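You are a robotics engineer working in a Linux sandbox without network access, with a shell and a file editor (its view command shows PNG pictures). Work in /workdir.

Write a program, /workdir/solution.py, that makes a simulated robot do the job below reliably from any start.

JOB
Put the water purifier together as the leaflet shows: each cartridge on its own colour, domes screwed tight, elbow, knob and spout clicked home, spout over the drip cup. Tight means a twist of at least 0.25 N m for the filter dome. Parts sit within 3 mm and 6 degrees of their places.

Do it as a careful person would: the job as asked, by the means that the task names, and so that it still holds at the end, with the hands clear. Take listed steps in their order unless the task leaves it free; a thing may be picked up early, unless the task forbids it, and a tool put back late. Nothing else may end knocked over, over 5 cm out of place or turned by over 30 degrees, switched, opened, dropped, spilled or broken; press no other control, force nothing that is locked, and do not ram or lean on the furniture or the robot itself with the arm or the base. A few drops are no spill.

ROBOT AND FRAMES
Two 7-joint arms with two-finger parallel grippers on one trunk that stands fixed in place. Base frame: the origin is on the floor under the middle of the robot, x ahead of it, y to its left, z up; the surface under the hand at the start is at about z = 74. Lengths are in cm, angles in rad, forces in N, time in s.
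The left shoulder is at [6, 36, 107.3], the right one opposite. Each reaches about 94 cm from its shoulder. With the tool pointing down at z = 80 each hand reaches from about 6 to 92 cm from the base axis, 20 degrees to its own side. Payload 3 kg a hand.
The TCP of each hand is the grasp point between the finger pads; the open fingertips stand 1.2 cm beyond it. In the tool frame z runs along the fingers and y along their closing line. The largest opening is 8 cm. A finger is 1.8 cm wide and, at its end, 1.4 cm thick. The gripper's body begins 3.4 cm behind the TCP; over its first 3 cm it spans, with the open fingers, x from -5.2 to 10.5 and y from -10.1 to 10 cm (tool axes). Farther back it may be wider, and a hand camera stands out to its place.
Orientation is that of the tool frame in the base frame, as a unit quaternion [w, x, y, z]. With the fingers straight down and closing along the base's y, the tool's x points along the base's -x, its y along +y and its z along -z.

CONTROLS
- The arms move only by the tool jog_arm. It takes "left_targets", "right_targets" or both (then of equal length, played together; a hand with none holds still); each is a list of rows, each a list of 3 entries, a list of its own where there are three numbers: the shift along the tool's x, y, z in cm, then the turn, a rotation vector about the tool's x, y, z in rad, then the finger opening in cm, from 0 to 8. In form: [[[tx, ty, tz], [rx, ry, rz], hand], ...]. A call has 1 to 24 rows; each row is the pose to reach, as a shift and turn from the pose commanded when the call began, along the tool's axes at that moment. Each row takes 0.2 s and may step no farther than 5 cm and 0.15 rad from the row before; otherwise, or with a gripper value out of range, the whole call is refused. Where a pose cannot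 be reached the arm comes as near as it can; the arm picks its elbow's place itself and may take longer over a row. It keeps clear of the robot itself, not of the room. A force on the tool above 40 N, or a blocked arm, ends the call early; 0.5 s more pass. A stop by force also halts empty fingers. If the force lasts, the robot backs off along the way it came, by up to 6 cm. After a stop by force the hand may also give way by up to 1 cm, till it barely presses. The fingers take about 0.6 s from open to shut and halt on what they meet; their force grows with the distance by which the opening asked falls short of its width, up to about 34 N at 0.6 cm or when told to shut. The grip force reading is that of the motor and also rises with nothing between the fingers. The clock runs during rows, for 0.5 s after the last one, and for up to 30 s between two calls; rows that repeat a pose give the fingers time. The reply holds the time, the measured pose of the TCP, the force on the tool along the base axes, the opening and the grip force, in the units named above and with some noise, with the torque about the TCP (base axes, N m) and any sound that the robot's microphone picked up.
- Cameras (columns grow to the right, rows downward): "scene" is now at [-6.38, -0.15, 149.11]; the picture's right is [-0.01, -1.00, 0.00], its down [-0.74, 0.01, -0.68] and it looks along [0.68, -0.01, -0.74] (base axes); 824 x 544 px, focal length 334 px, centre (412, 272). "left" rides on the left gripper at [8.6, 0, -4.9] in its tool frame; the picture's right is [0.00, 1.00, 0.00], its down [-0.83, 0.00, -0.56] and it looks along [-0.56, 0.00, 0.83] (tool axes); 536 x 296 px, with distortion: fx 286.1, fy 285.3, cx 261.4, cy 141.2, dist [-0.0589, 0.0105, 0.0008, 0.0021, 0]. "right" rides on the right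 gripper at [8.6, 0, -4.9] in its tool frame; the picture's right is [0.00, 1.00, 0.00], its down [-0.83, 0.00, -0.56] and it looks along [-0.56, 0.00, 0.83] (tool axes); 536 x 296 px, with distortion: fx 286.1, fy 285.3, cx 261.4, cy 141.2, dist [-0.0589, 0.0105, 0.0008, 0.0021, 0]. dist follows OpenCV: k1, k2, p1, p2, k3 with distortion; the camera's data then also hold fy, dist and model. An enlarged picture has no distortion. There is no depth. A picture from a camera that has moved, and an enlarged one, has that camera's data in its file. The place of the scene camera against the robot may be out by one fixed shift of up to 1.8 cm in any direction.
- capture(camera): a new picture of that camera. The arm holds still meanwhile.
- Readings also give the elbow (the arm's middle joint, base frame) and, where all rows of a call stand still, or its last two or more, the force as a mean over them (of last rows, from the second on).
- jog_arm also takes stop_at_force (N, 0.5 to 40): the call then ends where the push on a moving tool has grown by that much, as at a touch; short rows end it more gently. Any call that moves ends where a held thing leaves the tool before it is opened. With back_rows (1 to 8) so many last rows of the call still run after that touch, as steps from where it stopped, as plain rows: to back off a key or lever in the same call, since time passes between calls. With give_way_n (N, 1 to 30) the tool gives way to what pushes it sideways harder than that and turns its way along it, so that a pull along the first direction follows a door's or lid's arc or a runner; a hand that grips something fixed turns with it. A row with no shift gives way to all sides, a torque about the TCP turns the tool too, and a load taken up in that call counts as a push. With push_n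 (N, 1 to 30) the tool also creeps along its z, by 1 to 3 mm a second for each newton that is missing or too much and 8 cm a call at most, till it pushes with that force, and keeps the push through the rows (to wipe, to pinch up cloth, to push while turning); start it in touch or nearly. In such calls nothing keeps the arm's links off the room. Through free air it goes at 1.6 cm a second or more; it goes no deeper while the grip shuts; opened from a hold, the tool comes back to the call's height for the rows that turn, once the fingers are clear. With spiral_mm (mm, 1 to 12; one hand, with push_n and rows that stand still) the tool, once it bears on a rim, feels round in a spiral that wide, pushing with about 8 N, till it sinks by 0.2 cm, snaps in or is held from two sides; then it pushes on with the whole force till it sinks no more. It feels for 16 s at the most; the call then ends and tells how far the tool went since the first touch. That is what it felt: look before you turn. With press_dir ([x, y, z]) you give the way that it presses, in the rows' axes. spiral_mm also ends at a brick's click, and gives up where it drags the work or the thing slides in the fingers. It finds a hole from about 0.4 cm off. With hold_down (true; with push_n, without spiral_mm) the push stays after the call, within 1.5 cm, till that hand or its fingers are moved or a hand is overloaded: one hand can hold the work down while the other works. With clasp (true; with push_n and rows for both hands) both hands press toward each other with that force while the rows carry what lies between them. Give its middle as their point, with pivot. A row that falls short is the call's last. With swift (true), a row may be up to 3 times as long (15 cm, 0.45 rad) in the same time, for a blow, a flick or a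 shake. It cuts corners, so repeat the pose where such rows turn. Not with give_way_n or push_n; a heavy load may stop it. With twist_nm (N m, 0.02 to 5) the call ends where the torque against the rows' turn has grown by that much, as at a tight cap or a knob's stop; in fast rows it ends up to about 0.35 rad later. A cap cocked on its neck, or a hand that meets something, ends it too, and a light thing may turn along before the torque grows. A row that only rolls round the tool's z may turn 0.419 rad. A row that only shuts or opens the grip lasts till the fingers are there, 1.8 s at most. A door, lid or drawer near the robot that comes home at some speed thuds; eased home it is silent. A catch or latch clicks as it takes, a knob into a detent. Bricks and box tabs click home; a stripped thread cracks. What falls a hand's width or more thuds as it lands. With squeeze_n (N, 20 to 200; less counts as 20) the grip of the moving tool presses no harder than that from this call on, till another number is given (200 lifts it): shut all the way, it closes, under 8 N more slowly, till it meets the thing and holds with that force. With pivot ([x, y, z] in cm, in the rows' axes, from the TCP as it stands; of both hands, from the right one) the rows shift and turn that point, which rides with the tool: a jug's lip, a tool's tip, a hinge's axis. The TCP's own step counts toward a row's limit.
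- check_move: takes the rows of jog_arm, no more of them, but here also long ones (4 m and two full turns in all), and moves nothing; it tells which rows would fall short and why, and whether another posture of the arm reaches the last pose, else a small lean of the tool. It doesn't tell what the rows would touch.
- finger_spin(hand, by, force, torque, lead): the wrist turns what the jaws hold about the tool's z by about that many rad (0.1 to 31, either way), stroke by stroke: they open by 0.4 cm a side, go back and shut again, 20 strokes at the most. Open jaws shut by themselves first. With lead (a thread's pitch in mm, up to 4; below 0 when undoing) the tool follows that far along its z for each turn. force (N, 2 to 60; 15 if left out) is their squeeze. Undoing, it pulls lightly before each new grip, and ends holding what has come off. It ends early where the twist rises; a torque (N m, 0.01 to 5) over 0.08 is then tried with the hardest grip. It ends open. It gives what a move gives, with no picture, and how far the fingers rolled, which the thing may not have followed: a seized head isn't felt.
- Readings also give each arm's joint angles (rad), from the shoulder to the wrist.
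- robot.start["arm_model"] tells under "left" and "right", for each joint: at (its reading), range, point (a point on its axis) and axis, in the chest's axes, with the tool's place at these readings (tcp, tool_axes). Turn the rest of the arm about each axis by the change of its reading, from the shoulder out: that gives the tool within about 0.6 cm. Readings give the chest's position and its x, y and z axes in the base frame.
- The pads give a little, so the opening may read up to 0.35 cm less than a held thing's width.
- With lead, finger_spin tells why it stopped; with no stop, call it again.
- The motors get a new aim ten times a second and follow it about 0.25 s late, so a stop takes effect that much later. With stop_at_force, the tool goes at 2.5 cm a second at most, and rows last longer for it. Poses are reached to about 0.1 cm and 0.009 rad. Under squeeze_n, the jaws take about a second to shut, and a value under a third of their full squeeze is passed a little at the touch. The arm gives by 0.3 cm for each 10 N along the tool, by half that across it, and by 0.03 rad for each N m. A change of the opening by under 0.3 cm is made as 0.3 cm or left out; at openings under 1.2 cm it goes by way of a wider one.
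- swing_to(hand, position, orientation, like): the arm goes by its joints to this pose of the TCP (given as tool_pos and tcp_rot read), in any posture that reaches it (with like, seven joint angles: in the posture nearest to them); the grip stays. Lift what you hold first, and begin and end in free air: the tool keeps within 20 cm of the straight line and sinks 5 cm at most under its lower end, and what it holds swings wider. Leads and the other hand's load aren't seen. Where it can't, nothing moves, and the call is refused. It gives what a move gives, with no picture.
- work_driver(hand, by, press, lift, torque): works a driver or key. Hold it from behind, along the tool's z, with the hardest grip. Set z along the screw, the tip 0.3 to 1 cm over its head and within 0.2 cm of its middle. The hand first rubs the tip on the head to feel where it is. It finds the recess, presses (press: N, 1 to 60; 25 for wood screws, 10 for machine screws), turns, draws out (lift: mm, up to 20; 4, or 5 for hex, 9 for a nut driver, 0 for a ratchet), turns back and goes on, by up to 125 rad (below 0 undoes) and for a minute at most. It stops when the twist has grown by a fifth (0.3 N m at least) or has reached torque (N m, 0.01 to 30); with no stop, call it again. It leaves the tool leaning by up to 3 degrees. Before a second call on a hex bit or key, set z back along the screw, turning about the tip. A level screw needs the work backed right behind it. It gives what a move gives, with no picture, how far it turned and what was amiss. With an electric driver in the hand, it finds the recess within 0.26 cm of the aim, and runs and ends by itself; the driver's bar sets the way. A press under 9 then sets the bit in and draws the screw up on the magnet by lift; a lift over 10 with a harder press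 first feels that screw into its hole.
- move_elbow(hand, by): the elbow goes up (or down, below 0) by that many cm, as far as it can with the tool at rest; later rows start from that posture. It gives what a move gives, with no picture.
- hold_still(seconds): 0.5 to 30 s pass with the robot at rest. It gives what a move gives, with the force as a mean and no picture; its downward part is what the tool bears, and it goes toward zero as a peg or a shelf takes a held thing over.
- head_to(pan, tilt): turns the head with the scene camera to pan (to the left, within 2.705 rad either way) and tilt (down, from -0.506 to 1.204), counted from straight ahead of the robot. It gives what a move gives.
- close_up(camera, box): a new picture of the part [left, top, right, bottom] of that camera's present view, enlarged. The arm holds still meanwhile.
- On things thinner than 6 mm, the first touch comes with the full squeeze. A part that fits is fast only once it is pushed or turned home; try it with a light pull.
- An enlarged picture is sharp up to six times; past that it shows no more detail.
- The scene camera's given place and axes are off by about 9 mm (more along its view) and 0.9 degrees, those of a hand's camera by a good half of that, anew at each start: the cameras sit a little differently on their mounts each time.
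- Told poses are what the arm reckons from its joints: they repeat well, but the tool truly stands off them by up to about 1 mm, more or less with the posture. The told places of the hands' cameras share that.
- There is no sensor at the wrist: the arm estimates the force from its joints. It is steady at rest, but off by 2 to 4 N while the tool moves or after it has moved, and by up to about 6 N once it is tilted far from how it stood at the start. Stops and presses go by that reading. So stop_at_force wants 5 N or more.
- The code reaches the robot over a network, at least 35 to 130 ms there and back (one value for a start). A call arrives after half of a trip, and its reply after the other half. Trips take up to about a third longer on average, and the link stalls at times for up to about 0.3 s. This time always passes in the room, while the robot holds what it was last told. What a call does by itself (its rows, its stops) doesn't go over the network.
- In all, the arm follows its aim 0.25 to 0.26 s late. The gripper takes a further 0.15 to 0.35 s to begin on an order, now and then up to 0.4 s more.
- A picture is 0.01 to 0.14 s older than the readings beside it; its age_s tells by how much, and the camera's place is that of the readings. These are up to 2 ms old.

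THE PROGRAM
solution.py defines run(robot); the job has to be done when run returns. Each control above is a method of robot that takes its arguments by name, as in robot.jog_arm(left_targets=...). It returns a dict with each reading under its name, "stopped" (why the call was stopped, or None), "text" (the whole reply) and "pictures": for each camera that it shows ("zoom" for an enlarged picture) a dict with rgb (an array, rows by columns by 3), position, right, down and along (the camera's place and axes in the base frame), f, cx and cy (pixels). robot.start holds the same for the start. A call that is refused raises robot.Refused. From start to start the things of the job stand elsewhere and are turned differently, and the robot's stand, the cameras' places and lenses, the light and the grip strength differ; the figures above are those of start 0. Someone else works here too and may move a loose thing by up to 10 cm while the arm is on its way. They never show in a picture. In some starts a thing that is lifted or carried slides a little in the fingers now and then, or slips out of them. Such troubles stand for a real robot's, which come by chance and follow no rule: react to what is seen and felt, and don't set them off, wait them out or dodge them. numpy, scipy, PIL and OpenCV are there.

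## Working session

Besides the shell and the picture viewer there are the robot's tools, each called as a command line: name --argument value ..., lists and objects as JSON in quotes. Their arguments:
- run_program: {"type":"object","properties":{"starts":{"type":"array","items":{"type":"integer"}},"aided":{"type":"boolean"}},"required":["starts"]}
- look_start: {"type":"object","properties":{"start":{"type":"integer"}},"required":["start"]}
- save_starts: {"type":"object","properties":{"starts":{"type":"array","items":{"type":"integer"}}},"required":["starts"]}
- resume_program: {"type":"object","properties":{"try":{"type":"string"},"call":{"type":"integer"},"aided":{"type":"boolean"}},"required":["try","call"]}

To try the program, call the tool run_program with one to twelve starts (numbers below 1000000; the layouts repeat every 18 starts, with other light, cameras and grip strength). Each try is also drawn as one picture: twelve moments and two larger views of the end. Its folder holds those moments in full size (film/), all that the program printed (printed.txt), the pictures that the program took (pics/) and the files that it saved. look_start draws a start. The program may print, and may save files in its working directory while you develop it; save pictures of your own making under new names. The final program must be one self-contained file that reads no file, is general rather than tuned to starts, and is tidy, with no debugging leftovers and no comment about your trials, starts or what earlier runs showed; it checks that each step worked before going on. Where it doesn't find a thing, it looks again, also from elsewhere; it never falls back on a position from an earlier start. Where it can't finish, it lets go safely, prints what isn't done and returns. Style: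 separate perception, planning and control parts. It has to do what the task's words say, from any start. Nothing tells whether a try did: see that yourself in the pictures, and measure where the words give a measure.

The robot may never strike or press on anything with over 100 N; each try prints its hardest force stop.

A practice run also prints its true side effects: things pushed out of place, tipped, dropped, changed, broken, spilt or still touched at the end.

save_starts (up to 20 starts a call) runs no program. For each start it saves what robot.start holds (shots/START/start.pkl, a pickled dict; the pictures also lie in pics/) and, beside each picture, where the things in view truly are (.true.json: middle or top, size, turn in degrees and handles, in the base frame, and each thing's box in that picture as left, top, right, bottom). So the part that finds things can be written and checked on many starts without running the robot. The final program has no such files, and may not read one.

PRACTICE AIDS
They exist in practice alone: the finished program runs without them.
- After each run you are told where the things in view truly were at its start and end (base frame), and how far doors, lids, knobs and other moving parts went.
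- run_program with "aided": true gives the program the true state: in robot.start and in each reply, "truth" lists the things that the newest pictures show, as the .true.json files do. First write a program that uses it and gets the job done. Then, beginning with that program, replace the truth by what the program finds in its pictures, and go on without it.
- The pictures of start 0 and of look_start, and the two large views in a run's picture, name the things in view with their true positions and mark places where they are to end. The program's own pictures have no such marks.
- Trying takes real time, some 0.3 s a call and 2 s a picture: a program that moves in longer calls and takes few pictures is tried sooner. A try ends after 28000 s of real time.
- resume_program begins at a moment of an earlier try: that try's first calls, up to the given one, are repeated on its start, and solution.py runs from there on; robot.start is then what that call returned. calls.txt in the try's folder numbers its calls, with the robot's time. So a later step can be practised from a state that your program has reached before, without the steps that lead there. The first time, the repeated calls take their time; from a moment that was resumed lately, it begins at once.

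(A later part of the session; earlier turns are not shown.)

```bash
cd /workdir; cat src/h_plan.py
```

```text
# ======================================================================================
# Planning: grips, regrips, viewpoints and ways through the air
# ======================================================================================

FAR = 6.0                  # a gap beyond which nothing matters
HEADROOM = 3.5             # kept over the tallest part, and from the walls, between two jobs
STEEPEST = np.radians(68)  # how far a hand may lean
PARKED = np.array([0.0, -0.9, 0.0, 1.9, 0.0, 1.1, -0.8])
MAST = cylinder(8.0, 0, 165, pose((-10, 0, 0)))
FINGERS = 2 * len(FINGER_BALLS)

# A visit of a hand to a part: the part's pose, the tool's pose, and the posture there.
Visit = namedtuple("Visit", "hand grip part tool posture cost")
# A place for a part: its pose when it is let go, its pose after that, what it sits in, and how deep.
Berth = namedtuple("Berth", "release rest seat depth cost")
# What a hand holds, and that part's pose in the tool's frame.
Load = namedtuple("Load", "thing grip frame")
# A move of a part from a visit to a berth. If the visit's grip is TIPS, the part is drawn over the table.
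Move = namedtuple("Move", "cost thing visit berth")
TIPS = Grip(np.eye(4), 0.0, 0.0, 0.0, 0.0, False)
FARTHEST = 78.5            # from a shoulder, for a hand that brings a dome straight down
STROKE = 3.2               # how far the fingertips draw a part at a time


class Setback(Exception):
    """A step did not go as planned."""


def gaps(centres, radii, solids):
    """How far each ball is from the nearest of the solids."""
    nearest = np.full(centres.shape[:-1], FAR + np.max(radii))
    if nearest.size:
        flat = centres.reshape(-1, 3)
        low, high = flat.min(0), flat.max(0)
        for solid in solids:
            extent = np.abs(solid.frame[:3, :3]) @ solid.half + solid.radius + FAR / 2 + np.max(radii)
            if np.all(solid.frame[:3, 3] + extent > low) and np.all(solid.frame[:3, 3] - extent < high):
                nearest = np.minimum(nearest, distances(solid, centres))
    return np.minimum(nearest - radii, FAR)


def raised(frames, heights):
    return pose(np.multiply.outer(heights, EZ)) @ frames


def backed(tools, lengths):
    return tools @ pose(np.multiply.outer(-np.asarray(lengths), EZ))


def effort(postures, others):
    return norm((postures - others) * JOINT_WEIGHTS)


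def other_hand(hand):
    return HANDS[1 - HANDS.index(hand)]


def paced(frames, stride, twist=0.125):
    """Evenly spaced poses along a way, none farther from the one before than the stride and the twist."""
    errors = pose_errors(frames[1:], frames[:-1])
    marks = np.r_[0, np.cumsum(np.maximum(100 * norm(errors[:, :3]) / stride, norm(errors[:, 3:]) / twist) + 1e-6)]
    places = np.interp(np.linspace(0, marks[-1], int(marks[-1]) + 2)[1:], marks, np.arange(len(frames)))
    legs = np.minimum(places.astype(int), len(frames) - 2)
    return np.array([blend(frames[leg], frames[leg + 1], [place - leg])[0] for leg, place in zip(legs, places)])


class Planner:
    """Chooses where the hands go. It reads the world and the robot's state, and moves nothing."""

    def __init__(self, world, state):
        self.world, self.state, self.arms = world, state, state.arms
        self.failed = []           # poses of the tool at which a visit went wrong

    def among(self, things, clutter=()):
        """A planner for the table with only these things on it, and with more clutter."""
        other = copy.copy(self)
        other.world = copy.copy(self.world)
        other.world.things, other.world.clutter = list(things), self.world.clutter + list(clutter)
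        return other

    # ---- Clearance ----

    def swept_balls(self, hand):
        """The balls round the open gripper and what it holds, in the tool's frame."""
        load, balls = self.state.loads[hand], gripper_balls(8.0)
        if load is None:
            return np.vstack([balls, gripper_balls(0.0)[:FINGERS]])
        hull = apply(load.frame, load.thing.kind.shape.hull)
        return np.vstack([gripper_balls(load.grip.width), np.column_stack([hull, np.zeros(len(hull))])])

    def held_things(self):
        return [load.thing for load in self.state.loads.values() if load]

    def robot_solids(self, hand, other_posture):
        return [MAST] + self.arms[other_hand(hand)].body(other_posture, 8.0)

    def arm_gap(self, hand, postures, obstacles, other_posture=PARKED):
        """The arm's least gap to the obstacles and to the rest of the robot, less what it must keep."""
        arm = self.arms[hand]
        centres, radii = arm.ball_centres(postures), arm.balls[:, 3] + np.where(arm.links < 5, 2.5, 1.2)
        return np.min([gaps(centres[..., which, :], radii[which] + doubt, solids).min(-1) for which, doubt, solids in
                       ((arm.links > 0, self.world.doubt, obstacles + [self.world.table_top()]),
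                        (arm.links > 0, 0.0, self.robot_solids(hand, other_posture)), (arm.links > 2, 0.0, arm.column))], 0)

    def air_gap(self, hand, postures, alone=False):
        """How much room the arm, its hand and its load have to spare above the parts; alone, with the other arm parked."""
        world, balls = self.world, self.swept_balls(hand)
        other = PARKED if alone else self.state.posture(other_hand(hand))
        room = world.tall_obstacles() + [world.slab(*self.held_things())]
        centres, radii = apply(self.arms[hand].tool(postures), balls[:, :3]), balls[:, 3] + 2.0
        return np.min([gaps(centres, radii + world.doubt, room).min(-1), self.arm_gap(hand, postures, room, other),
                       gaps(centres, radii, self.robot_solids(hand, other) + self.arms[hand].column).min(-1)], 0)

    def aloft(self, tools, balls):
        """The tool's poses raised over the parts, and then drawn away from the walls."""
        lowest = (apply(tools, balls[..., :3])[..., 2] - balls[..., 3]).min(-1)
        above = raised(tools, np.maximum(self.world.ceiling(*self.held_things()) + HEADROOM - lowest, 0))
        wall_gap = gaps(apply(above, balls[..., :3]), balls[..., 3], self.world.tall_obstacles()).min(-1)
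        away = np.multiply.outer(np.maximum(HEADROOM - wall_gap, 0), self.world.table[:3, :3] @ (-1, 1, 0))
        return above, pose(away) @ above

    def way_down(self, hand, visit):
        """The poses from the air down to a visit."""
        start = visit.tool if self.state.loads[hand] else backed(visit.tool, visit.grip.back)
        above, entry = self.aloft(start, self.swept_balls(hand))
        return np.array([entry, above, start, visit.tool])

    def can_follow(self, hand, way, posture, *without):
        postures, arrives = self.arms[hand].follow(paced(way, 4.0), posture)
        return bool(arrives and self.arms[hand].freedom(postures).min() > 0.05
                    and self.arm_gap(hand, postures, self.world.obstacles(*without)).min() > -0.3)

    def roll_range(self, hand, tool):
        """The angles, less than half a turn apart, between which the hand can roll about the z of a pose that it is near."""
        arm, balls, obstacles = self.arms[hand], gripper_balls(8.0)[FINGERS:], self.world.obstacles(*self.held_things())
        tools = tool @ spin(np.outer(np.arange(1, 31) / 10, (-1, 1)))
        postures = arm.follow(tools, np.tile(self.state.posture(hand), (2, 1)))[0]
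        free = ((arm.freedom(postures) > 0.08) & (self.arm_gap(hand, postures, obstacles) > 0)
                & (gaps(apply(tools, balls[:, :3]), balls[:, 3], obstacles).min(-1) > 0.5))
        back, ahead = np.maximum(np.logical_and.accumulate(free).sum(0) / 10, 0.25)
        back = min(back, max(1.5, 3.0 - ahead))
        return -back, min(ahead, 3.0 - back)

    # ---- Visits ----

    def hand_costs(self, thing, parts, tools, grips):
        """What it costs that the open hand comes down to the tool's poses; endless where it would touch something."""
        kind, balls = thing.kind, gripper_balls(np.array([grip.opening for grip in grips]))
        starts = backed(tools, [grip.back for grip in grips])
        ways = np.concatenate([tools[None], raised(starts, np.array([[0.6], [2.0], [4.5], [8.0]]))])
        centres, radii = apply(ways, balls[..., :3]), balls[0, :, 3]
        gap = gaps(centres, radii, self.world.solids(thing) + self.world.clutter).min(0)
        wall_gap = gaps(centres[::4], radii, self.world.walls).min((0, 2)) - 0.3
        finger_gap, hand_gap = gap[:, :FINGERS].min(1) + kind.slack, np.minimum(gap[:, FINGERS:].min(1), wall_gap)
        own_gap = gaps(apply(inverse(parts) @ ways, balls[..., :3]), radii, kind.shape.solids).min((0, 2))
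        unchecked = kind is RING or thing in self.held_things()
        costs = 1.5 * ramp(finger_gap, 0.8, 0.1) + 1.5 * ramp(hand_gap, 2.5, 0.5)
        return np.where((finger_gap > 0.1) & (hand_gap > 0.5) & ((own_gap > 0.1) | unchecked), costs, np.inf)

    def arm_costs(self, hand, thing, parts, tools, grips):
        """For each swivel and pose of the tool a posture and its cost, which is endless if it cannot be had."""
        arm, hull = self.arms[hand], thing.kind.shape.hull
        postures, arrives = arm.postures_for(tools)
        costs, good = np.full(arrives.shape, np.inf), np.nonzero(arrives & (arm.freedom(postures) > 0.08))
        if len(good[0]):
            tools, parts = tools[good[1]], parts[good[1]]
            lift = np.maximum(self.world.ceiling(thing) + HEADROOM - apply(parts, hull)[..., 2].min(1), 0)
            way, rises = arm.follow(raised(tools, np.outer([0, 0.33, 0.67, 1], lift)), postures[good])
            starts = backed(tools, np.array([grip.back for grip in grips])[good[1]])
            rises &= arm.solve(starts, postures[good], 5)[1]
            gap, freedom = self.arm_gap(hand, way[::3], self.world.obstacles(thing)).min(0), arm.freedom(way).min(0)
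            jumpy = effort(way[1:], way[:-1]).max(0)
            cost = 0.35 * effort(way[0], EASY_POSTURE) + ramp(gap, 3, 0) + 1.5 * ramp(freedom, 0.4, 0.08) + 0.6 * jumpy
            costs[good] = np.where(rises & (gap > 0) & (freedom > 0.08) & (jumpy < 1.0), cost, np.inf)
        return postures, costs

    def visits(self, thing, frames, grips, hands=HANDS, every=1):
        """For each pose of the part, the visits that can be made to it with the grips."""
        parts = frames[:, None] @ thing.kind.symmetries[::every]
        tools = parts[:, :, None] @ np.array([grip.frame for grip in grips])
        balls = gripper_balls(np.array([grip.opening for grip in grips]))
        floor_gap = (np.einsum("fsgk,gbk->fsgb", tools[..., 2, :3], balls[..., :3]) - balls[..., 3]
                     + tools[..., 2, 3:] - TABLE_Z)
        node, spun, which = np.nonzero((-tools[..., 2, 2] > np.cos(STEEPEST)) & (floor_gap[..., FINGERS:].min(-1) > 0.5)
                                       & (floor_gap.min(-1) + thing.kind.slack > 0.05))
        found = [[] for _ in frames]
        for start in range(0, len(node), 400):
            some = np.s_[start:start + 400]
            rows = [node[some], parts[node[some], spun[some]], tools[node[some], spun[some], which[some]], which[some]]
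            costs = self.hand_costs(thing, rows[1], rows[2], [grips[index] for index in rows[3]])
            nodes, poses, places, indices, costs = (row[np.isfinite(costs)] for row in (*rows, costs))
            costs = costs + 1.2 * (1 + places[:, 2, 2]) + 1.5 * np.abs(places[:, 2, 1])
            for failure in self.failed:
                costs += 2.0 * (norm(pose_errors(places, failure) * (30, 30, 30, 1, 1, 1)) < 0.7)
            for hand in hands if len(nodes) else ():
                postures, more = self.arm_costs(hand, thing, poses, places, [grips[index] for index in indices])
                for row in np.nonzero(np.isfinite(more.min(0)))[0]:
                    swivel, chosen = more[:, row].argmin(), grips[indices[row]]
                    found[nodes[row]].append(Visit(hand, chosen, poses[row], places[row], postures[swivel, row],
                                                   costs[row] + more[swivel, row] + chosen.cost))
        return found

    def picks(self, thing):
        """The visits by which a part can be taken; round ones are tried square to the wall or to the table."""
        frame = thing.pose
        if thing.kind.shape.fold > 1:
            level = self.world.walls[0].frame[:3, 0] if abs(frame[2, 2]) > 0.97 else np.cross(frame[:3, 2], EZ)
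            frame = frame @ spin(np.arctan2(level @ frame[:3, 1], level @ frame[:3, 0]))
        return self.visits(thing, frame[None], thing.kind.grips)[0]

    def lifts(self, thing):
        return [Move(pick.cost, thing, pick, None) for pick in self.picks(thing)]

    def footprint(self, move):
        """Low discs on the table that cover where the part lies and where the arm comes down to it."""
        balls = self.arms[move.visit.hand].body(move.visit.posture, 8.0) + [ball(move.thing.centre, move.thing.kind.shape.size + 3)]
        return [cylinder(each.radius + 2, 0, 1.5, pose((*each.frame[:2, 3], TABLE_Z))) for each in balls
                if each.frame[2, 3] - each.radius < TABLE_Z + DOME_HEIGHT + 4 and each.radius > 1.5 and not each.half[2]]

    # ---- Drawing things over the table ----

    def hauls(self, base):
        """The moves that draw the base nearer, if a neck lies too far out for a hand that points straight down."""
        spans = [min(((arm.shoulder - (base.pose @ neck)[:3, 3]) * (1, 1, 0) for arm in self.arms.values()), key=norm)
                 for neck in NECKS]
        span = max(spans, key=norm)
        frame = pose(unit(span) * min(norm(span) - FARTHEST + 1.0, 3.5)) @ base.pose
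        others = np.vstack([thing.hull for thing in self.world.things if thing is not base])
        if norm(span) < FARTHEST or gaps(others, 0.0, carried(frame, BASE.shape.solids)).min() < 0.3:
            return []
        starts, ends = self.visits(base, np.array([base.pose, frame]), BASE.grips)
        cost, visit = self.best_pair(starts, ends)
        return [Move(cost, base, visit, Berth(frame, frame, None, 0.0, 0.0))] if np.isfinite(cost) else []

    def ways_out(self, thing):
        """The level directions in which the part gets to where it can be picked, each with a cost."""
        shape, obstacles = thing.kind.shape, self.world.obstacles(thing)
        across = unit(np.cross(thing.pose[:3, 2], EZ)) if thing.rolls else self.world.table[:3, 0]
        ways = apply(spin(np.arange(0, 12, 6 if thing.rolls else 1) * np.pi / 6), across)
        lengths = np.array([1.5, 3, 4.5, 6, 8, 10])
        frames = pose(ways[:, None] * lengths[:, None]) @ thing.pose
        room = gaps(apply(frames, shape.hull), 0.0, obstacles).min(-1)
        least = min(0.3, gaps(thing.hull, 0.0, obstacles).min() - 0.1)
        way, length = np.nonzero(np.logical_and.accumulate(room > least, 1))
        costs = np.full(len(ways), np.inf)
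        for index, far, picks in zip(way, lengths[length], self.visits(thing, frames[way, length], thing.kind.grips, every=2)):
            costs[index] = min([costs[index]] + [pick.cost + 0.7 * far for pick in picks])
        return [(costs[index], ways[index]) for index in np.argsort(costs)[:3] if np.isfinite(costs[index])]

    def strokes(self, thing):
        """The moves by which shut fingertips, pressing on the part's top, draw it toward where it can be picked."""
        middle = min((solid.frame[:3, 3] for solid in thing.solids),
                     key=lambda point: norm(point - apply(thing.pose, thing.kind.shape.balance)))
        leans = spin(np.radians([0, 15, -15, 25, -25, 35, -35, 50, 65]), EY)
        turns = (pose(axes=self.world.table[:3, :3]) @ spin(np.arange(24) * np.pi / 12)[:, None] @ leans @ DOWN).reshape(-1, 4, 4)
        tips = np.multiply.outer(-0.9 * np.sign(np.round(turns[:, 2, 0], 3)), EX) + 1.2 * EZ
        balls, moves = gripper_balls(0.0), []
        if middle[2] > TABLE_Z + 4.0:
            return moves
        leads = (-0.6,) if thing.rolls else (0.0, 0.6) if thing.kind.shape.fold > 1 else (0.0,)
        for (cost, way), lead in itertools.product(self.ways_out(thing), leads):
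            plumb = middle + lead * way + np.arange(8, 0, -0.02)[:, None] * EZ
            top = plumb[np.argmax(gaps(plumb, 0.0, thing.solids) < 0)]
            tools, shift = pose(top + 0.5 * EZ - (turns[:, :3, :3] @ tips[..., None])[..., 0]) @ turns, pose(STROKE * way)
            parts, grips = np.tile(thing.pose, (len(tools), 1, 1)), [TIPS] * len(tools)
            costs = cost + 1.2 * (1 + tools[:, 2, 2]) + self.hand_costs(thing, parts, tools, grips)
            costs += self.hand_costs(thing, shift @ parts, shift @ tools, grips)
            costs[(apply(tools, balls[:, :3])[..., 2] - balls[:, 3]).min(1) < TABLE_Z + 1.0] = np.inf
            some = np.nonzero(np.isfinite(costs))[0]
            for hand in HANDS if len(some) else ():
                postures, more = self.arm_costs(hand, thing, parts[some], tools[some], grips[:len(some)])
                more += costs[some] + np.where(self.arms[hand].solve(shift @ tools[some], postures, 5)[1], 0, np.inf)
                best = np.unravel_index(more.argmin(), more.shape)
                visit = Visit(hand, TIPS, thing.pose, tools[some[best[1]]], postures[best], more[best])
                moves.append(Move(visit.cost, thing, visit, Berth(shift @ thing.pose, shift @ thing.pose, None, 0.0, 0.0)))
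        return [move for move in moves if np.isfinite(move.cost)]

    # ---- Where to put a part down on its way ----

    def free_spots(self, thing, hands, later=None, count=4):
        """Roomy places on the table within easy reach of one of the hands, well apart from each other."""
        world, size = self.world, thing.kind.shape.size
        spots = world.table_points(2.0, 5 + size)
        obstacles = world.obstacles(thing) + (later.world.obstacles(thing) if later else [])
        room, tall = (np.min([distances(solid, spots + height * EZ) for solid in obstacles], 0) for height in (1, 7))
        reach = np.min([norm(spots[:, :2] - self.arms[hand].shoulder[:2]) for hand in hands], 0)
        worth = (np.minimum(room, size + 4) + 0.5 * np.minimum(tall, 14) - 0.2 * np.maximum(np.abs(reach - 55) - 10, 0)
                 - 0.04 * norm(spots - thing.centre) - 0.06 * norm(spots - world.the(BASE).centre))
        worth[(room < min(size, 3.0) + 1.5) | (reach > FARTHEST)] = -np.inf
        chosen = []
        while len(chosen) < count and np.isfinite(worth.max()):
            chosen.append(spots[worth.argmax()])
            worth[norm(spots - chosen[-1]) < 14] = -np.inf
        return chosen

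    def berths(self, thing, hands, every_rest, later=None):
        """Places where the part can wait for a new grip: upright ones, or in every way that it can rest."""
        kind, world, berths = thing.kind, self.world, []
        rests = [(rest, rest) for rest in kind.rests if every_rest != (rest[2, 2] > 0.999)] + kind.flops * every_rest
        for rank, spot in enumerate(self.free_spots(thing, hands, later)):
            for release, rest in rests:
                for frame in pose(spot) @ kind.headings(rest, np.pi / 4):
                    hull = apply(frame @ rest, kind.shape.hull)
                    if gaps(hull, 0.0, world.obstacles(thing)).min() > 1.5:
                        berths.append(Berth(frame @ release, frame @ rest, None, 0.0, 0.15 * rank + 0.5 * every_rest))
        for holder, hole in world.holes() if kind.plug and not every_rest else ():
            if gaps(hole[:3, 3] + EZ, 0.0, world.solids(thing, holder)) > 2.6:
                for frame in hole @ spin(np.arange(18) * np.pi / 9):
                    if gaps(apply(frame, kind.shape.hull), 0.0, world.obstacles(thing, holder)).min() > 0.6:
                        berths.append(Berth(frame, frame, holder, 1.2, 0.5))
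        return berths

    def makeshifts(self, hand):
        """Places on the table for the load as it hangs in the hand, whether or not it can rest so."""
        load = self.state.loads[hand]
        frame = load.thing.kind.grounded(pose(axes=(self.state.tool(hand) @ load.frame)[:3, :3]))
        lift = max(-np.min(apply(frame @ inverse(load.frame), self.swept_balls(hand)[:, :3])[:, 2] - self.swept_balls(hand)[:, 3]) + 0.6, 0)
        return [Berth(raised(place, lift), place, None, 0.0, 0.0) for spot in self.free_spots(load.thing, [hand])
                for place in pose(spot) @ spin(np.arange(8) * np.pi / 4) @ frame]

    # ---- Transfers ----

    def cheapest(self, visits, grips):
        """The least cost of the visits, for each hand and grip."""
        table, index = np.full((len(HANDS), len(grips)), np.inf), {id(grip): at for at, grip in enumerate(grips)}
        for visit in visits:
            cell = HANDS.index(visit.hand), index[id(visit.grip)]
            table[cell] = min(table[cell], visit.cost)
        return table

    def best_pair(self, picks, places):
        """The pick that goes best with one of the places."""
        def total(pick):
            fitting = [place for place in places if place.hand == pick.hand and place.grip is pick.grip]
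            onward = min((place.cost + 0.3 * effort(place.posture, pick.posture) for place in fitting), default=np.inf)
            there = effort(pick.posture, self.state.posture(pick.hand))
            return pick.cost + onward + 0.25 * there + 0.5 * (pick.hand != self.state.busy_hand)
        return min(((total(pick), pick) for pick in picks), key=lambda pair: pair[0], default=(np.inf, None))

    def transfer(self, thing, goal, later=None):
        """The next move on the cheapest way to the goal, with the cost of the whole way; None if there is none.

        Given a planner for a later time, the part is only put where it can be taken from then.
        """
        grips, extra, picks = thing.kind.grips, 3.0, self.picks(thing)
        ends = self.visits(thing, goal.release[None], [grip for grip in grips if grip.final])[0]
        (cost, pick), berth = self.best_pair(picks, [] if later else ends), goal
        berths, places, takes = [], [], []
        for every_rest in (False, True):
            if cost < 9 + 6 * every_rest or not picks or not ends:
                break
            more = self.berths(thing, {pick.hand for pick in picks}, every_rest, later)
            if not more:
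                continue
            arriving = self.visits(thing, np.array([each.release for each in more]), grips, every=2)
            berths, places = berths + more, places + arriving
            takes += [found if np.allclose(each.rest, each.release) and not later
                      else (later or self).visits(thing, each.rest[None], grips, every=2)[0]
                      for each, found in zip(more, arriving)]
            put, take = (np.array([self.cheapest(found, grips) for found in each]) for each in (places, takes))
            put += np.array([each.cost + extra for each in berths])[:, None, None]
            onward = self.cheapest(ends, grips)
            for _ in range(3):
                to_go = (take + onward).min((1, 2))
                onward = np.minimum(onward, (put + to_go[:, None, None]).min(0))
            totals = (self.cheapest(picks, grips) + put).min((1, 2)) + to_go
            for index in np.argsort(totals)[:6]:
                first, visit = self.best_pair(picks, places[index])
                total = first + berths[index].cost + extra + to_go[index]
                if total < cost:
                    cost, pick, berth = total, visit, berths[index]
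        return Move(cost, thing, pick, berth) if np.isfinite(cost) else None

    def placing(self, hand, berths):
        """The best visit by which the hand can leave its load at one of the berths, and that berth."""
        thing, grip, frame = self.state.loads[hand]
        planned = inverse(grip.frame)
        slid = pose_errors(unspun(frame, planned) if thing.kind.shape.fold > 1 else frame, planned)
        nearly = norm(slid * (100, 100, 100, 5, 5, 5)) < 0.8
        for held in [grip._replace(frame=inverse(frame))] + [grip] * int(nearly):
            found = self.visits(thing, np.array([berth.release for berth in berths]), [held], [hand])
            choices = [(visit.cost + berth.cost + 0.3 * effort(visit.posture, self.state.posture(hand)), visit, berth)
                       for berth, visits in zip(berths, found) for visit in visits]
            if choices:
                return min(choices, key=lambda choice: choice[0])[1:]
        return None, None

    # ---- Viewpoints ----

    def viewpoint(self, hand, points, distance, earlier=(), then=None, seen_thing=None, apart=0.6):
        """A posture from which the hand's camera sees the points, from another side than the earlier views."""
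        arm, world, target, now = self.arms[hand], self.world, points.mean(0), self.state.posture(hand)
        turns = (spin(np.arange(12) * np.pi / 6)[:, None] @ spin(np.radians([0, -20, 20, 40]), EY) @ DOWN).reshape(-1, 4, 4)
        turns = np.concatenate([turns, pose(axes=arm.tool(np.array([now, now if then is None else then]))[:, :3, :3])])
        offsets = [(0, 0, 1), (-0.45, 0, 1), (0.45, 0, 1), (0, -0.25, 1)][:4 if norm(points - target).max() < 8 else 1]
        rays = ((turns @ CAMERA_MOUNT)[:, None, :3, :3] @ unit(offsets)[..., None]).reshape(-1, 3)
        turns, balls = np.repeat(turns, len(offsets), 0), self.swept_balls(hand)
        tools = pose(target - apply(turns, CAMERA_MOUNT[:3, 3])) @ turns
        lowest = (apply(tools, balls[:, :3])[..., 2] - balls[:, 3]).min(1)
        far = np.maximum(distance, (world.ceiling() + HEADROOM + world.doubt - lowest) / np.maximum(-rays[:, 2], 0.3))
        tools, eyes = pose(-far[:, None] * rays) @ tools, target - far[:, None] * rays
        lines = points + np.linspace(0.04, 0.7, 16)[:, None, None, None] * (eyes[:, None] - points)
        hidden = (gaps(lines, 0.0, world.obstacles(seen_thing)).min(0) < -0.1).mean(1)
        costs = 4 * hidden + 0.06 * (far - distance) + 2 * np.abs(-rays[:, 2] - 0.86) + 5 * (-rays[:, 2] < 0.55)
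        for view in earlier:
            costs += 6 * ramp(angle_between(rays, target - view.eye), apart, 0)
        postures, arrives = (np.concatenate([first[None], rest]) for first, rest in
                             zip(arm.solve(tools, np.tile(now, (len(tools), 1))), arm.postures_for(tools)))
        costs = costs + 0.5 * effort(postures, now) + 0.2 * effort(postures, EASY_POSTURE)
        costs += 0.08 * max(norm(target[:2] - arm.shoulder[:2]) - 65, 0)
        if then is not None:
            costs += 0.4 * effort(postures, then)
        costs[~arrives | (arm.freedom(postures) < 0.15)] = np.inf
        order = np.argsort(costs.ravel())[:np.isfinite(costs).sum()]
        candidates = postures.reshape(-1, 7)[order]
        clear = self.air_gap(hand, candidates, alone=True) > 0.5 if len(order) else np.zeros(0, bool)
        return (costs.ravel()[order][clear][0], candidates[clear][0]) if clear.any() else (np.inf, None)

    # ---- Ways through the air ----

    def route(self, hand, goal):
        """Close-set postures that lead to the goal above the parts and clear of the walls."""
        arm, start = self.arms[hand], self.state.posture(hand)
        ends, middle = np.array([start, goal]), np.array([52, arm.shoulder[1] * 0.4, 0])
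        need, best = min(0.0, self.air_gap(hand, ends).min() - 0.2), (-np.inf, None)
        tools, detours = arm.tool(ends), [[]]
        for up, inward in ((5, 0.1), (10, 0.3), (18, 0.6), (28, 1.0)):
            shifts = (middle - tools[:, :3, 3]) * (inward, inward, 0) + up * EZ
            eased = arm.follow(pose(np.multiply.outer([0.33, 0.67, 1], shifts)) @ tools, ends)[0][-1]
            detours += [[eased.mean(0)], list(eased)]
        detours += [[eased[0], via, eased[1]] for via in (EASY_POSTURE - (0, 0.4, 0, 0, 0, 0, 0), PARKED)] + [[PARKED]]
        for detour in detours:
            corners = [start, *detour, goal]
            postures = np.vstack([start] + [np.linspace(a, b, int(np.abs(b - a).max() / 0.06) + 2)[1:]
                                            for a, b in zip(corners, corners[1:])])
            gap = self.air_gap(hand, postures).min()
            if gap >= need:
                return postures
            best = max(best, (gap, postures), key=lambda pair: pair[0])
        if best[0] < need - 1.0:
            raise Setback("no clear way through the air")
        return best[1]

    def glide(self, hand, route):
        """Poses that lead the tool along the route, straight if possible; None if the arm would not follow well."""
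        arm = self.arms[hand]
        curved, need = arm.tool(route), min(0.0, self.air_gap(hand, route).min() - 0.2)
        straight = pose(np.linspace(curved[0, :3, 3], curved[-1, :3, 3], len(route)), curved[:, :3, :3])
        for way in (straight, curved):
            tools = paced(way, 4.0)
            postures, arrives = arm.follow(tools, route[0])
            steps = np.abs(np.diff(np.vstack([route[0], postures]), axis=0)).max()
            if (arrives and steps < 0.3 and arm.freedom(postures).min() > min(0.05, arm.freedom(route[0]))
                    and np.abs(postures[-1] - route[-1]).max() < 0.9 and self.air_gap(hand, postures).min() >= need):
                return tools
        return None
```

```bash
cd /workdir; cat src/h_tactics.py src/k_skills.py src/l_job.py
```

```text
# ======================================================================================
# Planning: the leaflet's steps, and which part to move next
# ======================================================================================

# A step: the part's pose on the base when it is let go, how far it sinks after that, how deep it
# reaches into its seat, the skill that takes it home, and the step whose part is its seat, if the base is not.
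Step = namedtuple("Step", "kind place sink depth fasten seat", defaults=[None])


def leaflet_steps(paint):
    cup = Step(CUP, CUP_RIM, 0, 0.5, "settle")
    return [*(Step(RING, neck, neck[2, 3] - DECK, 0.6, "settle") for neck in NECKS),
            *(Step(CARTRIDGES[paint[index]], neck, 0, 1.6, "push") for index, neck in enumerate(NECKS)),
            *(Step(STOPPER, raised(neck, CARTRIDGE_HEIGHT), 0, 1.0, "push") for neck in NECKS),
            *(Step(DOME, neck, DOME_SINK, CARTRIDGE_HEIGHT + 1.7, "screw") for neck in NECKS),
            Step(KNOB, KNOB_STEM, 0, 1.1, "click"),
            Step(ELBOW, ELBOW_SOCKET @ spin(np.pi), 0, 1.2, "click"),
            cup, Step(GRID, raised(CUP_RIM, CUP_HEIGHT - GRID_STEP), 0, GRID_STEP, "settle", cup),
            Step(SPOUT, SPOUT_SOCKET @ spin(np.pi), 0, 1.2, "click")]


def best_of(moves):
    return min(filter(None, moves), key=lambda move: move.cost, default=None)


def dearer(move, extra):
    return move and move._replace(cost=move.cost + extra)


class Tactics:
    """Keeps to the order of the steps, and makes room where the parts lie too close for the hand."""

    def __init__(self, world, planner):
        self.world, self.planner, self.steps = world, planner, leaflet_steps(world.paint)
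        self.safe = {}             # where parts lie that can wait there for their turn
        self.stuck = {}            # during which step there was no way to put a part aside

    def part_of(self, step):
        return next((part for part in self.world.parts if part.home is step), None)

    def open_steps(self):
        return [step for step in self.steps if not self.part_of(step)]

    def loose(self, *kinds):
        return [part for part in self.world.all_of(*kinds or KIT) if not part.home]

    def astray(self, part):
        """Whether a loose part lies on the base."""
        return distances(self.world.the(BASE).solids[0], np.array([*part.centre[:2], TABLE_Z + 1])) < 0

    def lodged(self, part, goal):
        """Whether a loose part stands in its seat, so that it only has to be taken home."""
        offset = misplacement(part.kind.shape, part.pose, goal.release)
        return norm(offset[:2]) < 0.4 and offset[2] < 0.6 and norm(offset[3:]) < 0.09

    def fixed(self):
        return [thing for thing in self.world.things if thing.home or thing.kind not in KIT]

    def goal_of(self, step):
        base = self.world.the(BASE)
        release = base.pose @ step.place
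        return Berth(release, raised(release, -step.sink), self.part_of(step.seat) if step.seat else base, step.depth, 0.0)

    def outlook(self, part, reserved=()):
        """The part's goal, and a planner for the time when its turn comes that keeps off the reserved places."""
        steps = self.open_steps()
        turn = max(index for index, step in enumerate(steps) if step.kind is part.kind)
        fitted = [Thing(step.kind, self.goal_of(step).rest) for step in steps[:turn]]
        margins = [solid._replace(radius=solid.radius + 0.5) for thing in fitted for solid in thing.solids]
        return self.goal_of(steps[turn]), self.planner.among(self.fixed() + fitted + [part], [*margins, *reserved])

    def clearing(self, part, options, pinned=(), reserved=()):
        """The best of a planner's options for the part, or else a move that takes a loose part out of their way."""
        kept, blockers = self.fixed() + [part, *pinned], []
        if move := best_of(options(self.planner, part)):
            return move
        wanted = best_of(options(self.planner.among(kept), part))
        if not wanted or len(pinned) > 1:
            return None
        others = [other for other in self.loose() if other not in kept and norm(other.centre - part.centre) < 35]
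        for other in sorted(others, key=lambda other: (bool(self.planner.picks(other)), -norm(other.centre - part.centre))):
            move = best_of(options(self.planner.among(kept + [other]), part))
            (kept if move else blockers).append(other)
            wanted = move or wanted
        reserved = [*reserved, *self.planner.footprint(wanted)]
        return dearer(best_of(self.aside(other, (*pinned, part), reserved) for other in blockers), 8 * len(blockers))

    def room_for(self, part, pinned=(), reserved=()):
        """A move that helps a hand to get at the part: another part goes aside, or this one is drawn out."""
        if self.planner.picks(part):
            return None
        move = self.clearing(part, Planner.lifts, pinned, reserved)
        if move and move.cost < 30:
            return move
        return best_of([move, dearer(self.clearing(part, Planner.strokes, pinned, reserved), 20)])

    def aside(self, part, pinned=(), reserved=()):
        """A move toward putting the part where it can wait for its turn."""
        return self.planner.transfer(part, *self.outlook(part, reserved)) or self.room_for(part, pinned, reserved)

    def endangered(self, part):
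        """Whether the growing purifier will keep the hand from the part."""
        if norm(self.safe.get(part, np.inf) - part.centre) < 0.5:
            return False
        if self.astray(part):
            return True
        later = self.outlook(part)[1]
        if later.picks(part) or (not self.planner.among(self.fixed() + [part]).picks(part) and later.strokes(part)):
            self.safe[part] = part.centre
            return False
        return True

    def next_move(self, step, goal):
        """The next move toward the step's goal; None if there is none."""
        if step.kind is RING and (move := self.clearing(self.world.the(BASE), Planner.hauls)):
            return move
        for part in self.loose():
            if part.kind is not step.kind and self.stuck.get(part) is not step and self.endangered(part):
                if move := self.aside(part):
                    return move
                self.stuck[part] = step
        for astray in (True, False):
            parts = [part for part in self.loose(step.kind) if self.astray(part) == astray]
            if move := best_of(self.planner.transfer(part, goal) for part in parts) or best_of(map(self.room_for, parts)):
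                return move
        return None
# ======================================================================================
# Control: picking, placing and fastening
# ======================================================================================

HOVER = 1.0                      # height over a seat at which a part is lined up with it
FIRM_PUSHES = (26.0, 33.0)       # N
TIGHT = 0.5                      # N m; a dome counts as tight from 0.25 on
MOST_STROKES = 60


class Skills:
    """What one hand does with one part. Each skill checks its result, and raises a Setback if that is wrong."""

    def __init__(self, rig, world, planner, sight):
        self.rig, self.world, self.planner, self.sight = rig, world, planner, sight
        self.last_visit = None

    # ---- Coming and going ----

    def approach(self, visit, thing, height, target):
        """Takes the hand through the air and, if its target is still there, down till it is that high over a visit."""
        rig, planner, hand = self.rig, self.planner, visit.hand
        self.last_visit, way = visit, planner.way_down(hand, visit)
        entry = rig.arms[hand].follow(paced(way[::-1], 3.0), visit.posture)[0][-1]
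        rig.travel(planner, hand, entry, lambda posture: planner.can_follow(hand, way, posture, thing))
        if not planner.can_follow(hand, way, rig.posture(hand), thing):
            raise Setback(f"the {hand} arm cannot come down from where it is")
        if target:
            self.sight.confirm(hand, target)
        if not rig.loads[hand]:
            rig.openings[hand] = visit.grip.opening
        rig.move(hand, [*way[:2], raised(way[2], height)], CAREFUL)

    def withdraw(self, hand, back=0.0):
        """Backs the hand off along its fingers, and raises it over the parts."""
        rig = self.rig
        start = backed(rig.aims[hand], back)
        above, entry = self.planner.aloft(start, self.planner.swept_balls(hand))
        rig.move(hand, [start, raised(start, min(1.5, above[2, 3] - start[2, 3]))], 0.6)
        rig.move(hand, [above, entry], 2.5)
        self.last_visit = None

    # ---- Picking ----

    def grasp(self, visit, thing):
        rig, hand, grip = self.rig, visit.hand, visit.grip
        self.approach(visit, thing, 3.0, thing)
        self.sight.confirm(hand, thing)
        rig.lead(hand, [backed(visit.tool, grip.back), visit.tool], 0.4, stop_at_force=TOUCH)
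        if rig.miss(hand, visit.tool) > 0.3:
            raise Setback(f"the fingers met something on their way to the {thing.kind.name}")
        rig.set_fingers(hand, 0.0, squeeze_n=thing.kind.squeeze)
        if not rig.holds(hand, grip):
            raise Setback(f"the fingers missed the {thing.kind.name}")
        rig.loads[hand] = Load(thing, grip, inverse(visit.tool) @ unspun(visit.part, thing.pose))

    def pick(self, visit, thing):
        self.grasp(visit, thing)
        self.withdraw(visit.hand)
        self.rig.heard = ""
        self.sight.measure_load(visit.hand)
        self.sight.watch(visit.hand)

    # ---- Drawing things over the table ----

    def stroke(self, visit, thing, berth):
        """Sets the shut fingertips on the part and draws it toward the berth; it may lag behind them."""
        rig, hand = self.rig, visit.hand
        self.approach(visit, thing, 1.5, thing)
        if rig.feel(hand, raised(visit.tool, -1.3), 5.0) < -1.15:
            raise Setback(f"the fingertips missed the {thing.kind.name}")
        rig.rub(hand, berth.rest @ inverse(thing.pose) @ rig.aims[hand], 6.0)
        thing.pose = blend(thing.pose, berth.rest, [0.55])[0]
        self.withdraw(hand)

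    def haul(self, visit, base, berth):
        """Draws the base over the table by one of its necks."""
        rig, hand = self.rig, visit.hand
        self.grasp(visit, base)
        try:
            rig.lead(hand, [berth.rest @ inverse(base.pose) @ visit.tool], 0.2, stop_at_force=30.0)
        finally:
            self.let_go(hand, rig.tool(hand), berth)
        self.sight.measure_base(hand, 1.0)

    # ---- Placing ----

    def line_up(self, hand, place, seat, height):
        """Brings the load exactly over a place on its seat; returns the tool's pose that puts it there."""
        rig = self.rig
        self.sight.measure_load(hand)
        if seat:
            self.sight.measure_seat(hand, seat, (seat.pose @ place)[:3, 3])
        load, target = rig.loads[hand], seat.pose @ place if seat else place
        if load.thing.kind.shape.fold > 1:
            target = unspun(target, rig.tool(hand) @ load.frame)
        tool = target @ inverse(load.frame)
        rig.trim(hand, raised(tool, height))
        return tool

    def lower(self, visit, berth):
        """Lowers the load till it touches its berth, and makes sure that it has gone in."""
        rig, hand, seat = self.rig, visit.hand, berth.seat
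        thing, entry = rig.loads[hand].thing, min(berth.depth, 1.6)
        place, inside = inverse(seat.pose) @ visit.part if seat else visit.part, max(0.3, entry - 0.3) if seat else 0.8
        self.approach(visit, thing, berth.depth + HOVER + 0.5, seat)
        tool = self.line_up(hand, place, seat, berth.depth + HOVER)
        if berth.depth > entry:
            if rig.feel(hand, raised(tool, HOVER), stride=0.4) > 0.3:
                raise Setback(f"the {thing.kind.name} does not pass over what is under it")
            tool = self.line_up(hand, place, seat, HOVER)
        for attempt in range(3):
            if rig.feel(hand, raised(tool, -0.1)) >= inside and attempt and seat:
                rig.rub(hand, rig.aims[hand], TOUCH, spiral_mm=4)
                tool = raised(rig.tool(hand), -rig.height_over(hand, tool))
            say('left %.2f' % rig.height_over(hand, tool), (rig.tool(hand) - tool)[:2, 3].round(2))  # DEV
            rig.check_load(hand)
            if rig.height_over(hand, tool) < inside:
                return tool
            rig.move(hand, [raised(tool, entry + HOVER)], 0.6)
            tool = self.line_up(hand, place, seat, entry + HOVER)
        raise Setback(f"the {thing.kind.name} does not go in")

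    def deliver(self, hand, berths):
        """Lowers the load into the best of the berths; returns the tool's pose there, and that berth."""
        visit, berth = self.planner.placing(hand, berths) if berths else (None, None)
        if visit is None:
            raise Setback(f"the {self.rig.loads[hand].thing.kind.name} cannot be put there as it is held")
        return self.lower(visit, berth), berth

    def let_go(self, hand, tool, berth):
        """Leaves the load, which has been brought to its berth by that pose of the tool."""
        rig = self.rig
        (thing, grip, frame), rig.loads[hand] = rig.loads[hand], None
        self.world.move(thing, berth.rest @ inverse(berth.release) @ tool @ frame)
        rig.set_fingers(hand, grip.opening)
        self.withdraw(hand, grip.back)

    def put_down(self, hand):
        """Leaves the load on a free part of the table, or failing that on whatever is under it."""
        rig, planner, thing = self.rig, self.planner, self.rig.loads[hand].thing
        for berths in (planner.berths(thing, [hand], False), planner.berths(thing, [hand], True), planner.makeshifts(hand)):
            try:
                tool, berth = self.deliver(hand, berths)
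                break
            except Setback:
                self.withdraw(hand)
        else:
            rig.feel(hand, raised(rig.aims[hand], TABLE_Z - rig.aims[hand][2, 3]), stride=0.5)
            tool, berth = rig.tool(hand), Berth(np.eye(4), np.eye(4), None, 0.0, 0.0)
        self.let_go(hand, tool, berth)

    # ---- Fastening; each tells whether the load is home ----

    def settle(self, hand, tool):
        return self.rig.height_over(hand, tool) < 0.3

    def push(self, hand, tool):
        for force, gap in zip(FIRM_PUSHES, (0.08, 0.2)):
            if self.rig.height_over(hand, tool) > gap:
                self.rig.press(hand, tool, force)
        return self.settle(hand, tool)

    def click(self, hand, tool):
        for force in FIRM_PUSHES:
            if "snap" not in self.rig.heard:
                self.rig.press(hand, tool, force)
        return "snap" in self.rig.heard

    def screw(self, hand, tool):
        """A dome that gets tight before it is down sits askew or on something, and is undone again."""
        rig, load = self.rig, self.rig.loads[hand]
        rig.feel(hand, raised(rig.aims[hand], -0.6))
        due = min(DOME_SINK + rig.height_over(hand, tool), THREAD)
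        upright = unspun(pose((*(tool @ load.frame)[:2, 3], rig.tool(hand)[2, 3])) @ DOWN, rig.tool(hand))
        sunk, tight = self.wind(hand, upright, due + 0.4)
        say('screwed %.2f of %.2f' % (sunk, due), tight)  # DEV
        if tight and sunk > due - 0.25:
            return True
        self.wind(hand, raised(upright, -sunk), -THREAD)
        return False

    def wind(self, hand, upright, depth):
        """Turns the load stroke by stroke till it has sunk or risen so far, or is tight; returns both findings."""
        rig, sunk, inward = self.rig, 0.0, depth > 0
        first, last = sorted(self.planner.roll_range(hand, upright), reverse=not inward)
        for _ in range(MOST_STROKES):
            start = raised(upright, -sunk) @ spin(first)
            rig.set_fingers(hand, rig.loads[hand].grip.width + 1.3)
            rig.roll(hand, first - rig.roll_from(hand, upright))
            rig.trim(hand, start)
            rig.set_fingers(hand, 0.0, squeeze_n=20 if inward else 200)
            rig.check_load(hand)
            gripped = rig.tool(hand)
            easy = rig.roll(hand, last - first, LEAD, twist_nm=0.8 * TIGHT if inward else 5.0)
            sunk += LEAD * (rig.roll_from(hand, upright) - first)
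            upright = pose(((gripped + rig.tool(hand)) / 2 - upright)[:3, 3] * (1, 1, 0)) @ upright      # the axis as felt
            if inward and not easy and self.tighten(hand):
                return sunk, True
            if abs(sunk) > abs(depth):
                break
        return sunk, False

    def tighten(self, hand):
        """Twists the load in tiny steps; tells whether it came to resist as a tight dome does."""
        self.rig.set_fingers(hand, 0.0, squeeze_n=200)
        for _ in range(6):
            self.rig.roll(hand, 0.015)
            say('twist', self.rig.twist(hand), self.rig.readings[f"{hand}_gripper_force"])  # DEV
            if self.rig.twist(hand) > TIGHT:
                return True
        return False

    # ---- After a setback ----

    def unseat(self, hand):
        """Lifts the load out of its seat if a light pull will do; tells whether it did."""
        rig, start = self.rig, self.rig.aims[hand]
        loose = rig.lead(hand, [raised(start, 1.5)], 0.2, stop_at_force=TOUCH)
        if not loose:
            rig.lead(hand, [start], 0.2)
        return loose

    def recover(self):
        """Gets both hands up in the air, and empty."""
        rig, hand, back = self.rig, self.rig.busy_hand, 0.0
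        if hand is None:
            return
        if self.last_visit:
            self.planner.failed.append(self.last_visit.tool)
            back = self.last_visit.grip.back * (rig.miss(hand, self.last_visit.tool) < 3)
        if load := rig.loads[hand]:
            rig.set_fingers(hand, 0.0)
            width, load.thing.score = rig.width(hand), 0.0
            rig.loads[hand] = load._replace(grip=load.grip._replace(width=width)) if width > 0.2 else None
            if not rig.loads[hand]:
                self.world.things.remove(load.thing)
        if not rig.loads[hand] and rig.openings[hand] < 1:
            rig.set_fingers(hand, min(rig.width(hand) + 1.3, 8.0))
        self.withdraw(hand, 0.0 if rig.loads[hand] else back)
        if rig.loads[hand]:
            self.put_down(hand)
# ======================================================================================
# The job: the leaflet's steps, one after the other
# ======================================================================================

PATIENCE = 7               # setbacks that one step may suffer
MOST_MOVES = 24            # moves that one step may take


class Job:
    def __init__(self, robot):
        self.rig, self.world = Rig(robot), World()
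        DEVLOG['world'], DEVLOG['job'] = self.world, self  # DEV
        self.planner = Planner(self.world, self.rig)
        self.sight = Sight(self.rig, self.world, self.planner)
        self.skills = Skills(self.rig, self.world, self.planner, self.sight)
        self.tactics = None

    def measured_move(self, step, goal):
        """The next move, planned after a close look at the part that it concerns."""
        measured = [self.world.the(BASE)]
        while True:
            move = self.tactics.next_move(step, goal)
            things = [move.thing] if move else self.tactics.loose(step.kind)
            thing = next((thing for thing in things if thing not in measured), None)
            if thing is None and move is None:
                raise Setback(f"no {step.kind.name} can be " + ("taken to its place" if things else "seen"))
            if thing is None:
                return move
            self.sight.refresh(thing, move and move.visit)
            measured.append(thing)

    def advance(self, step):
        """Makes one move toward the step's end."""
        goal, skills = self.tactics.goal_of(step), self.skills
        cost, thing, visit, berth = self.measured_move(step, goal)
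        log_plan(step, cost, thing, visit, berth, goal)  # DEV
        if visit.grip is TIPS:
            skills.stroke(visit, thing, berth)
        elif thing.kind is BASE:
            skills.haul(visit, thing, berth)
        elif berth is goal:
            self.fit(step, thing, visit, goal)
        else:
            skills.pick(visit, thing)
            skills.let_go(visit.hand, *skills.deliver(visit.hand, [berth]))

    def fit(self, step, part, visit, goal):
        """Brings the part to its seat unless it is in it already, takes it home, and checks that it sits there."""
        skills, hand = self.skills, visit.hand
        lodged = step.fasten != "settle" and self.tactics.lodged(part, goal)
        if lodged:
            skills.grasp(visit, part)
            tool = raised(visit.tool, goal.release[2, 3] - visit.part[2, 3])
        else:
            skills.pick(visit, part)
            tool, _ = skills.deliver(hand, [goal])
        try:
            home = getattr(skills, step.fasten)(hand, tool) or (lodged and skills.settle(hand, raised(tool, -step.sink)))
        except Setback:
            home = lodged = False
        say('home', home, 'left %.2f' % self.rig.height_over(hand, tool))  # DEV
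        if lodged and not home and skills.unseat(hand):
            self.world.doubt_all_under(part)
            raise Setback(f"the {part.kind.name} does not go home, and is taken out again")
        skills.let_go(hand, tool, goal)
        if home:
            part.home, part.score = step, 0.0
            self.sight.check_seat(part)
        if not part.home:
            raise Setback(f"the {part.kind.name} is not home")

    def look_round(self):
        """Surveys the table; if that fails, again with the head turned aside."""
        pan, tilt = self.rig.readings["head pan, tilt"]
        for aside in (0.0, -0.25, 0.25):
            try:
                if aside:
                    self.rig.call("head_to", pan=pan + aside, tilt=tilt)
                self.sight.survey()
                self.tactics = Tactics(self.world, self.planner)
                snapshot(self, 'world.pkl')  # DEV
                return
            except Setback as setback:
                print(f"Setback: {setback}.")

    def assemble(self):
        """Works through the steps, and ends with a look at the whole. After a setback it takes stock first."""
        moves, setbacks, reviewed, shaken = Counter(), Counter(), False, False
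        while self.tactics.open_steps() or not reviewed:
            step = next(iter(self.tactics.open_steps()), None)
            if setbacks[id(step)] > PATIENCE or moves[id(step)] > MOST_MOVES:
                return
            try:
                if shaken or step is None:
                    self.skills.recover()
                    self.sight.review()
                    reviewed, shaken = True, False
                else:
                    reviewed = False
                    moves[id(step)] += 1
                    self.advance(step)
            except Exception as setback:
                print(f"Setback: {setback}.")
                log_setback(setback)  # DEV
                setbacks[id(step)] += 1
                shaken = True

    def leave(self):
        """Lets go of everything, takes the hands clear, and tells what is not done."""
        for action in (self.skills.recover, lambda: self.rig.park(self.planner)):
            try:
                action()
            except Setback as setback:
                print(f"Setback: {setback}.")
        if self.tactics is None:
            print("Nothing is done: the purifier's base could not be measured.")
        elif self.tactics.open_steps():
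            print("Not fitted:", ", ".join(step.kind.name for step in self.tactics.open_steps()) + ".")
        else:
            print("The purifier is put together.")


def run(robot):
    job = Job(robot)
    try:
        job.look_round()
        if job.tactics:
            job.assemble()
    finally:
        job.leave()
        log_end(job)  # DEV
```

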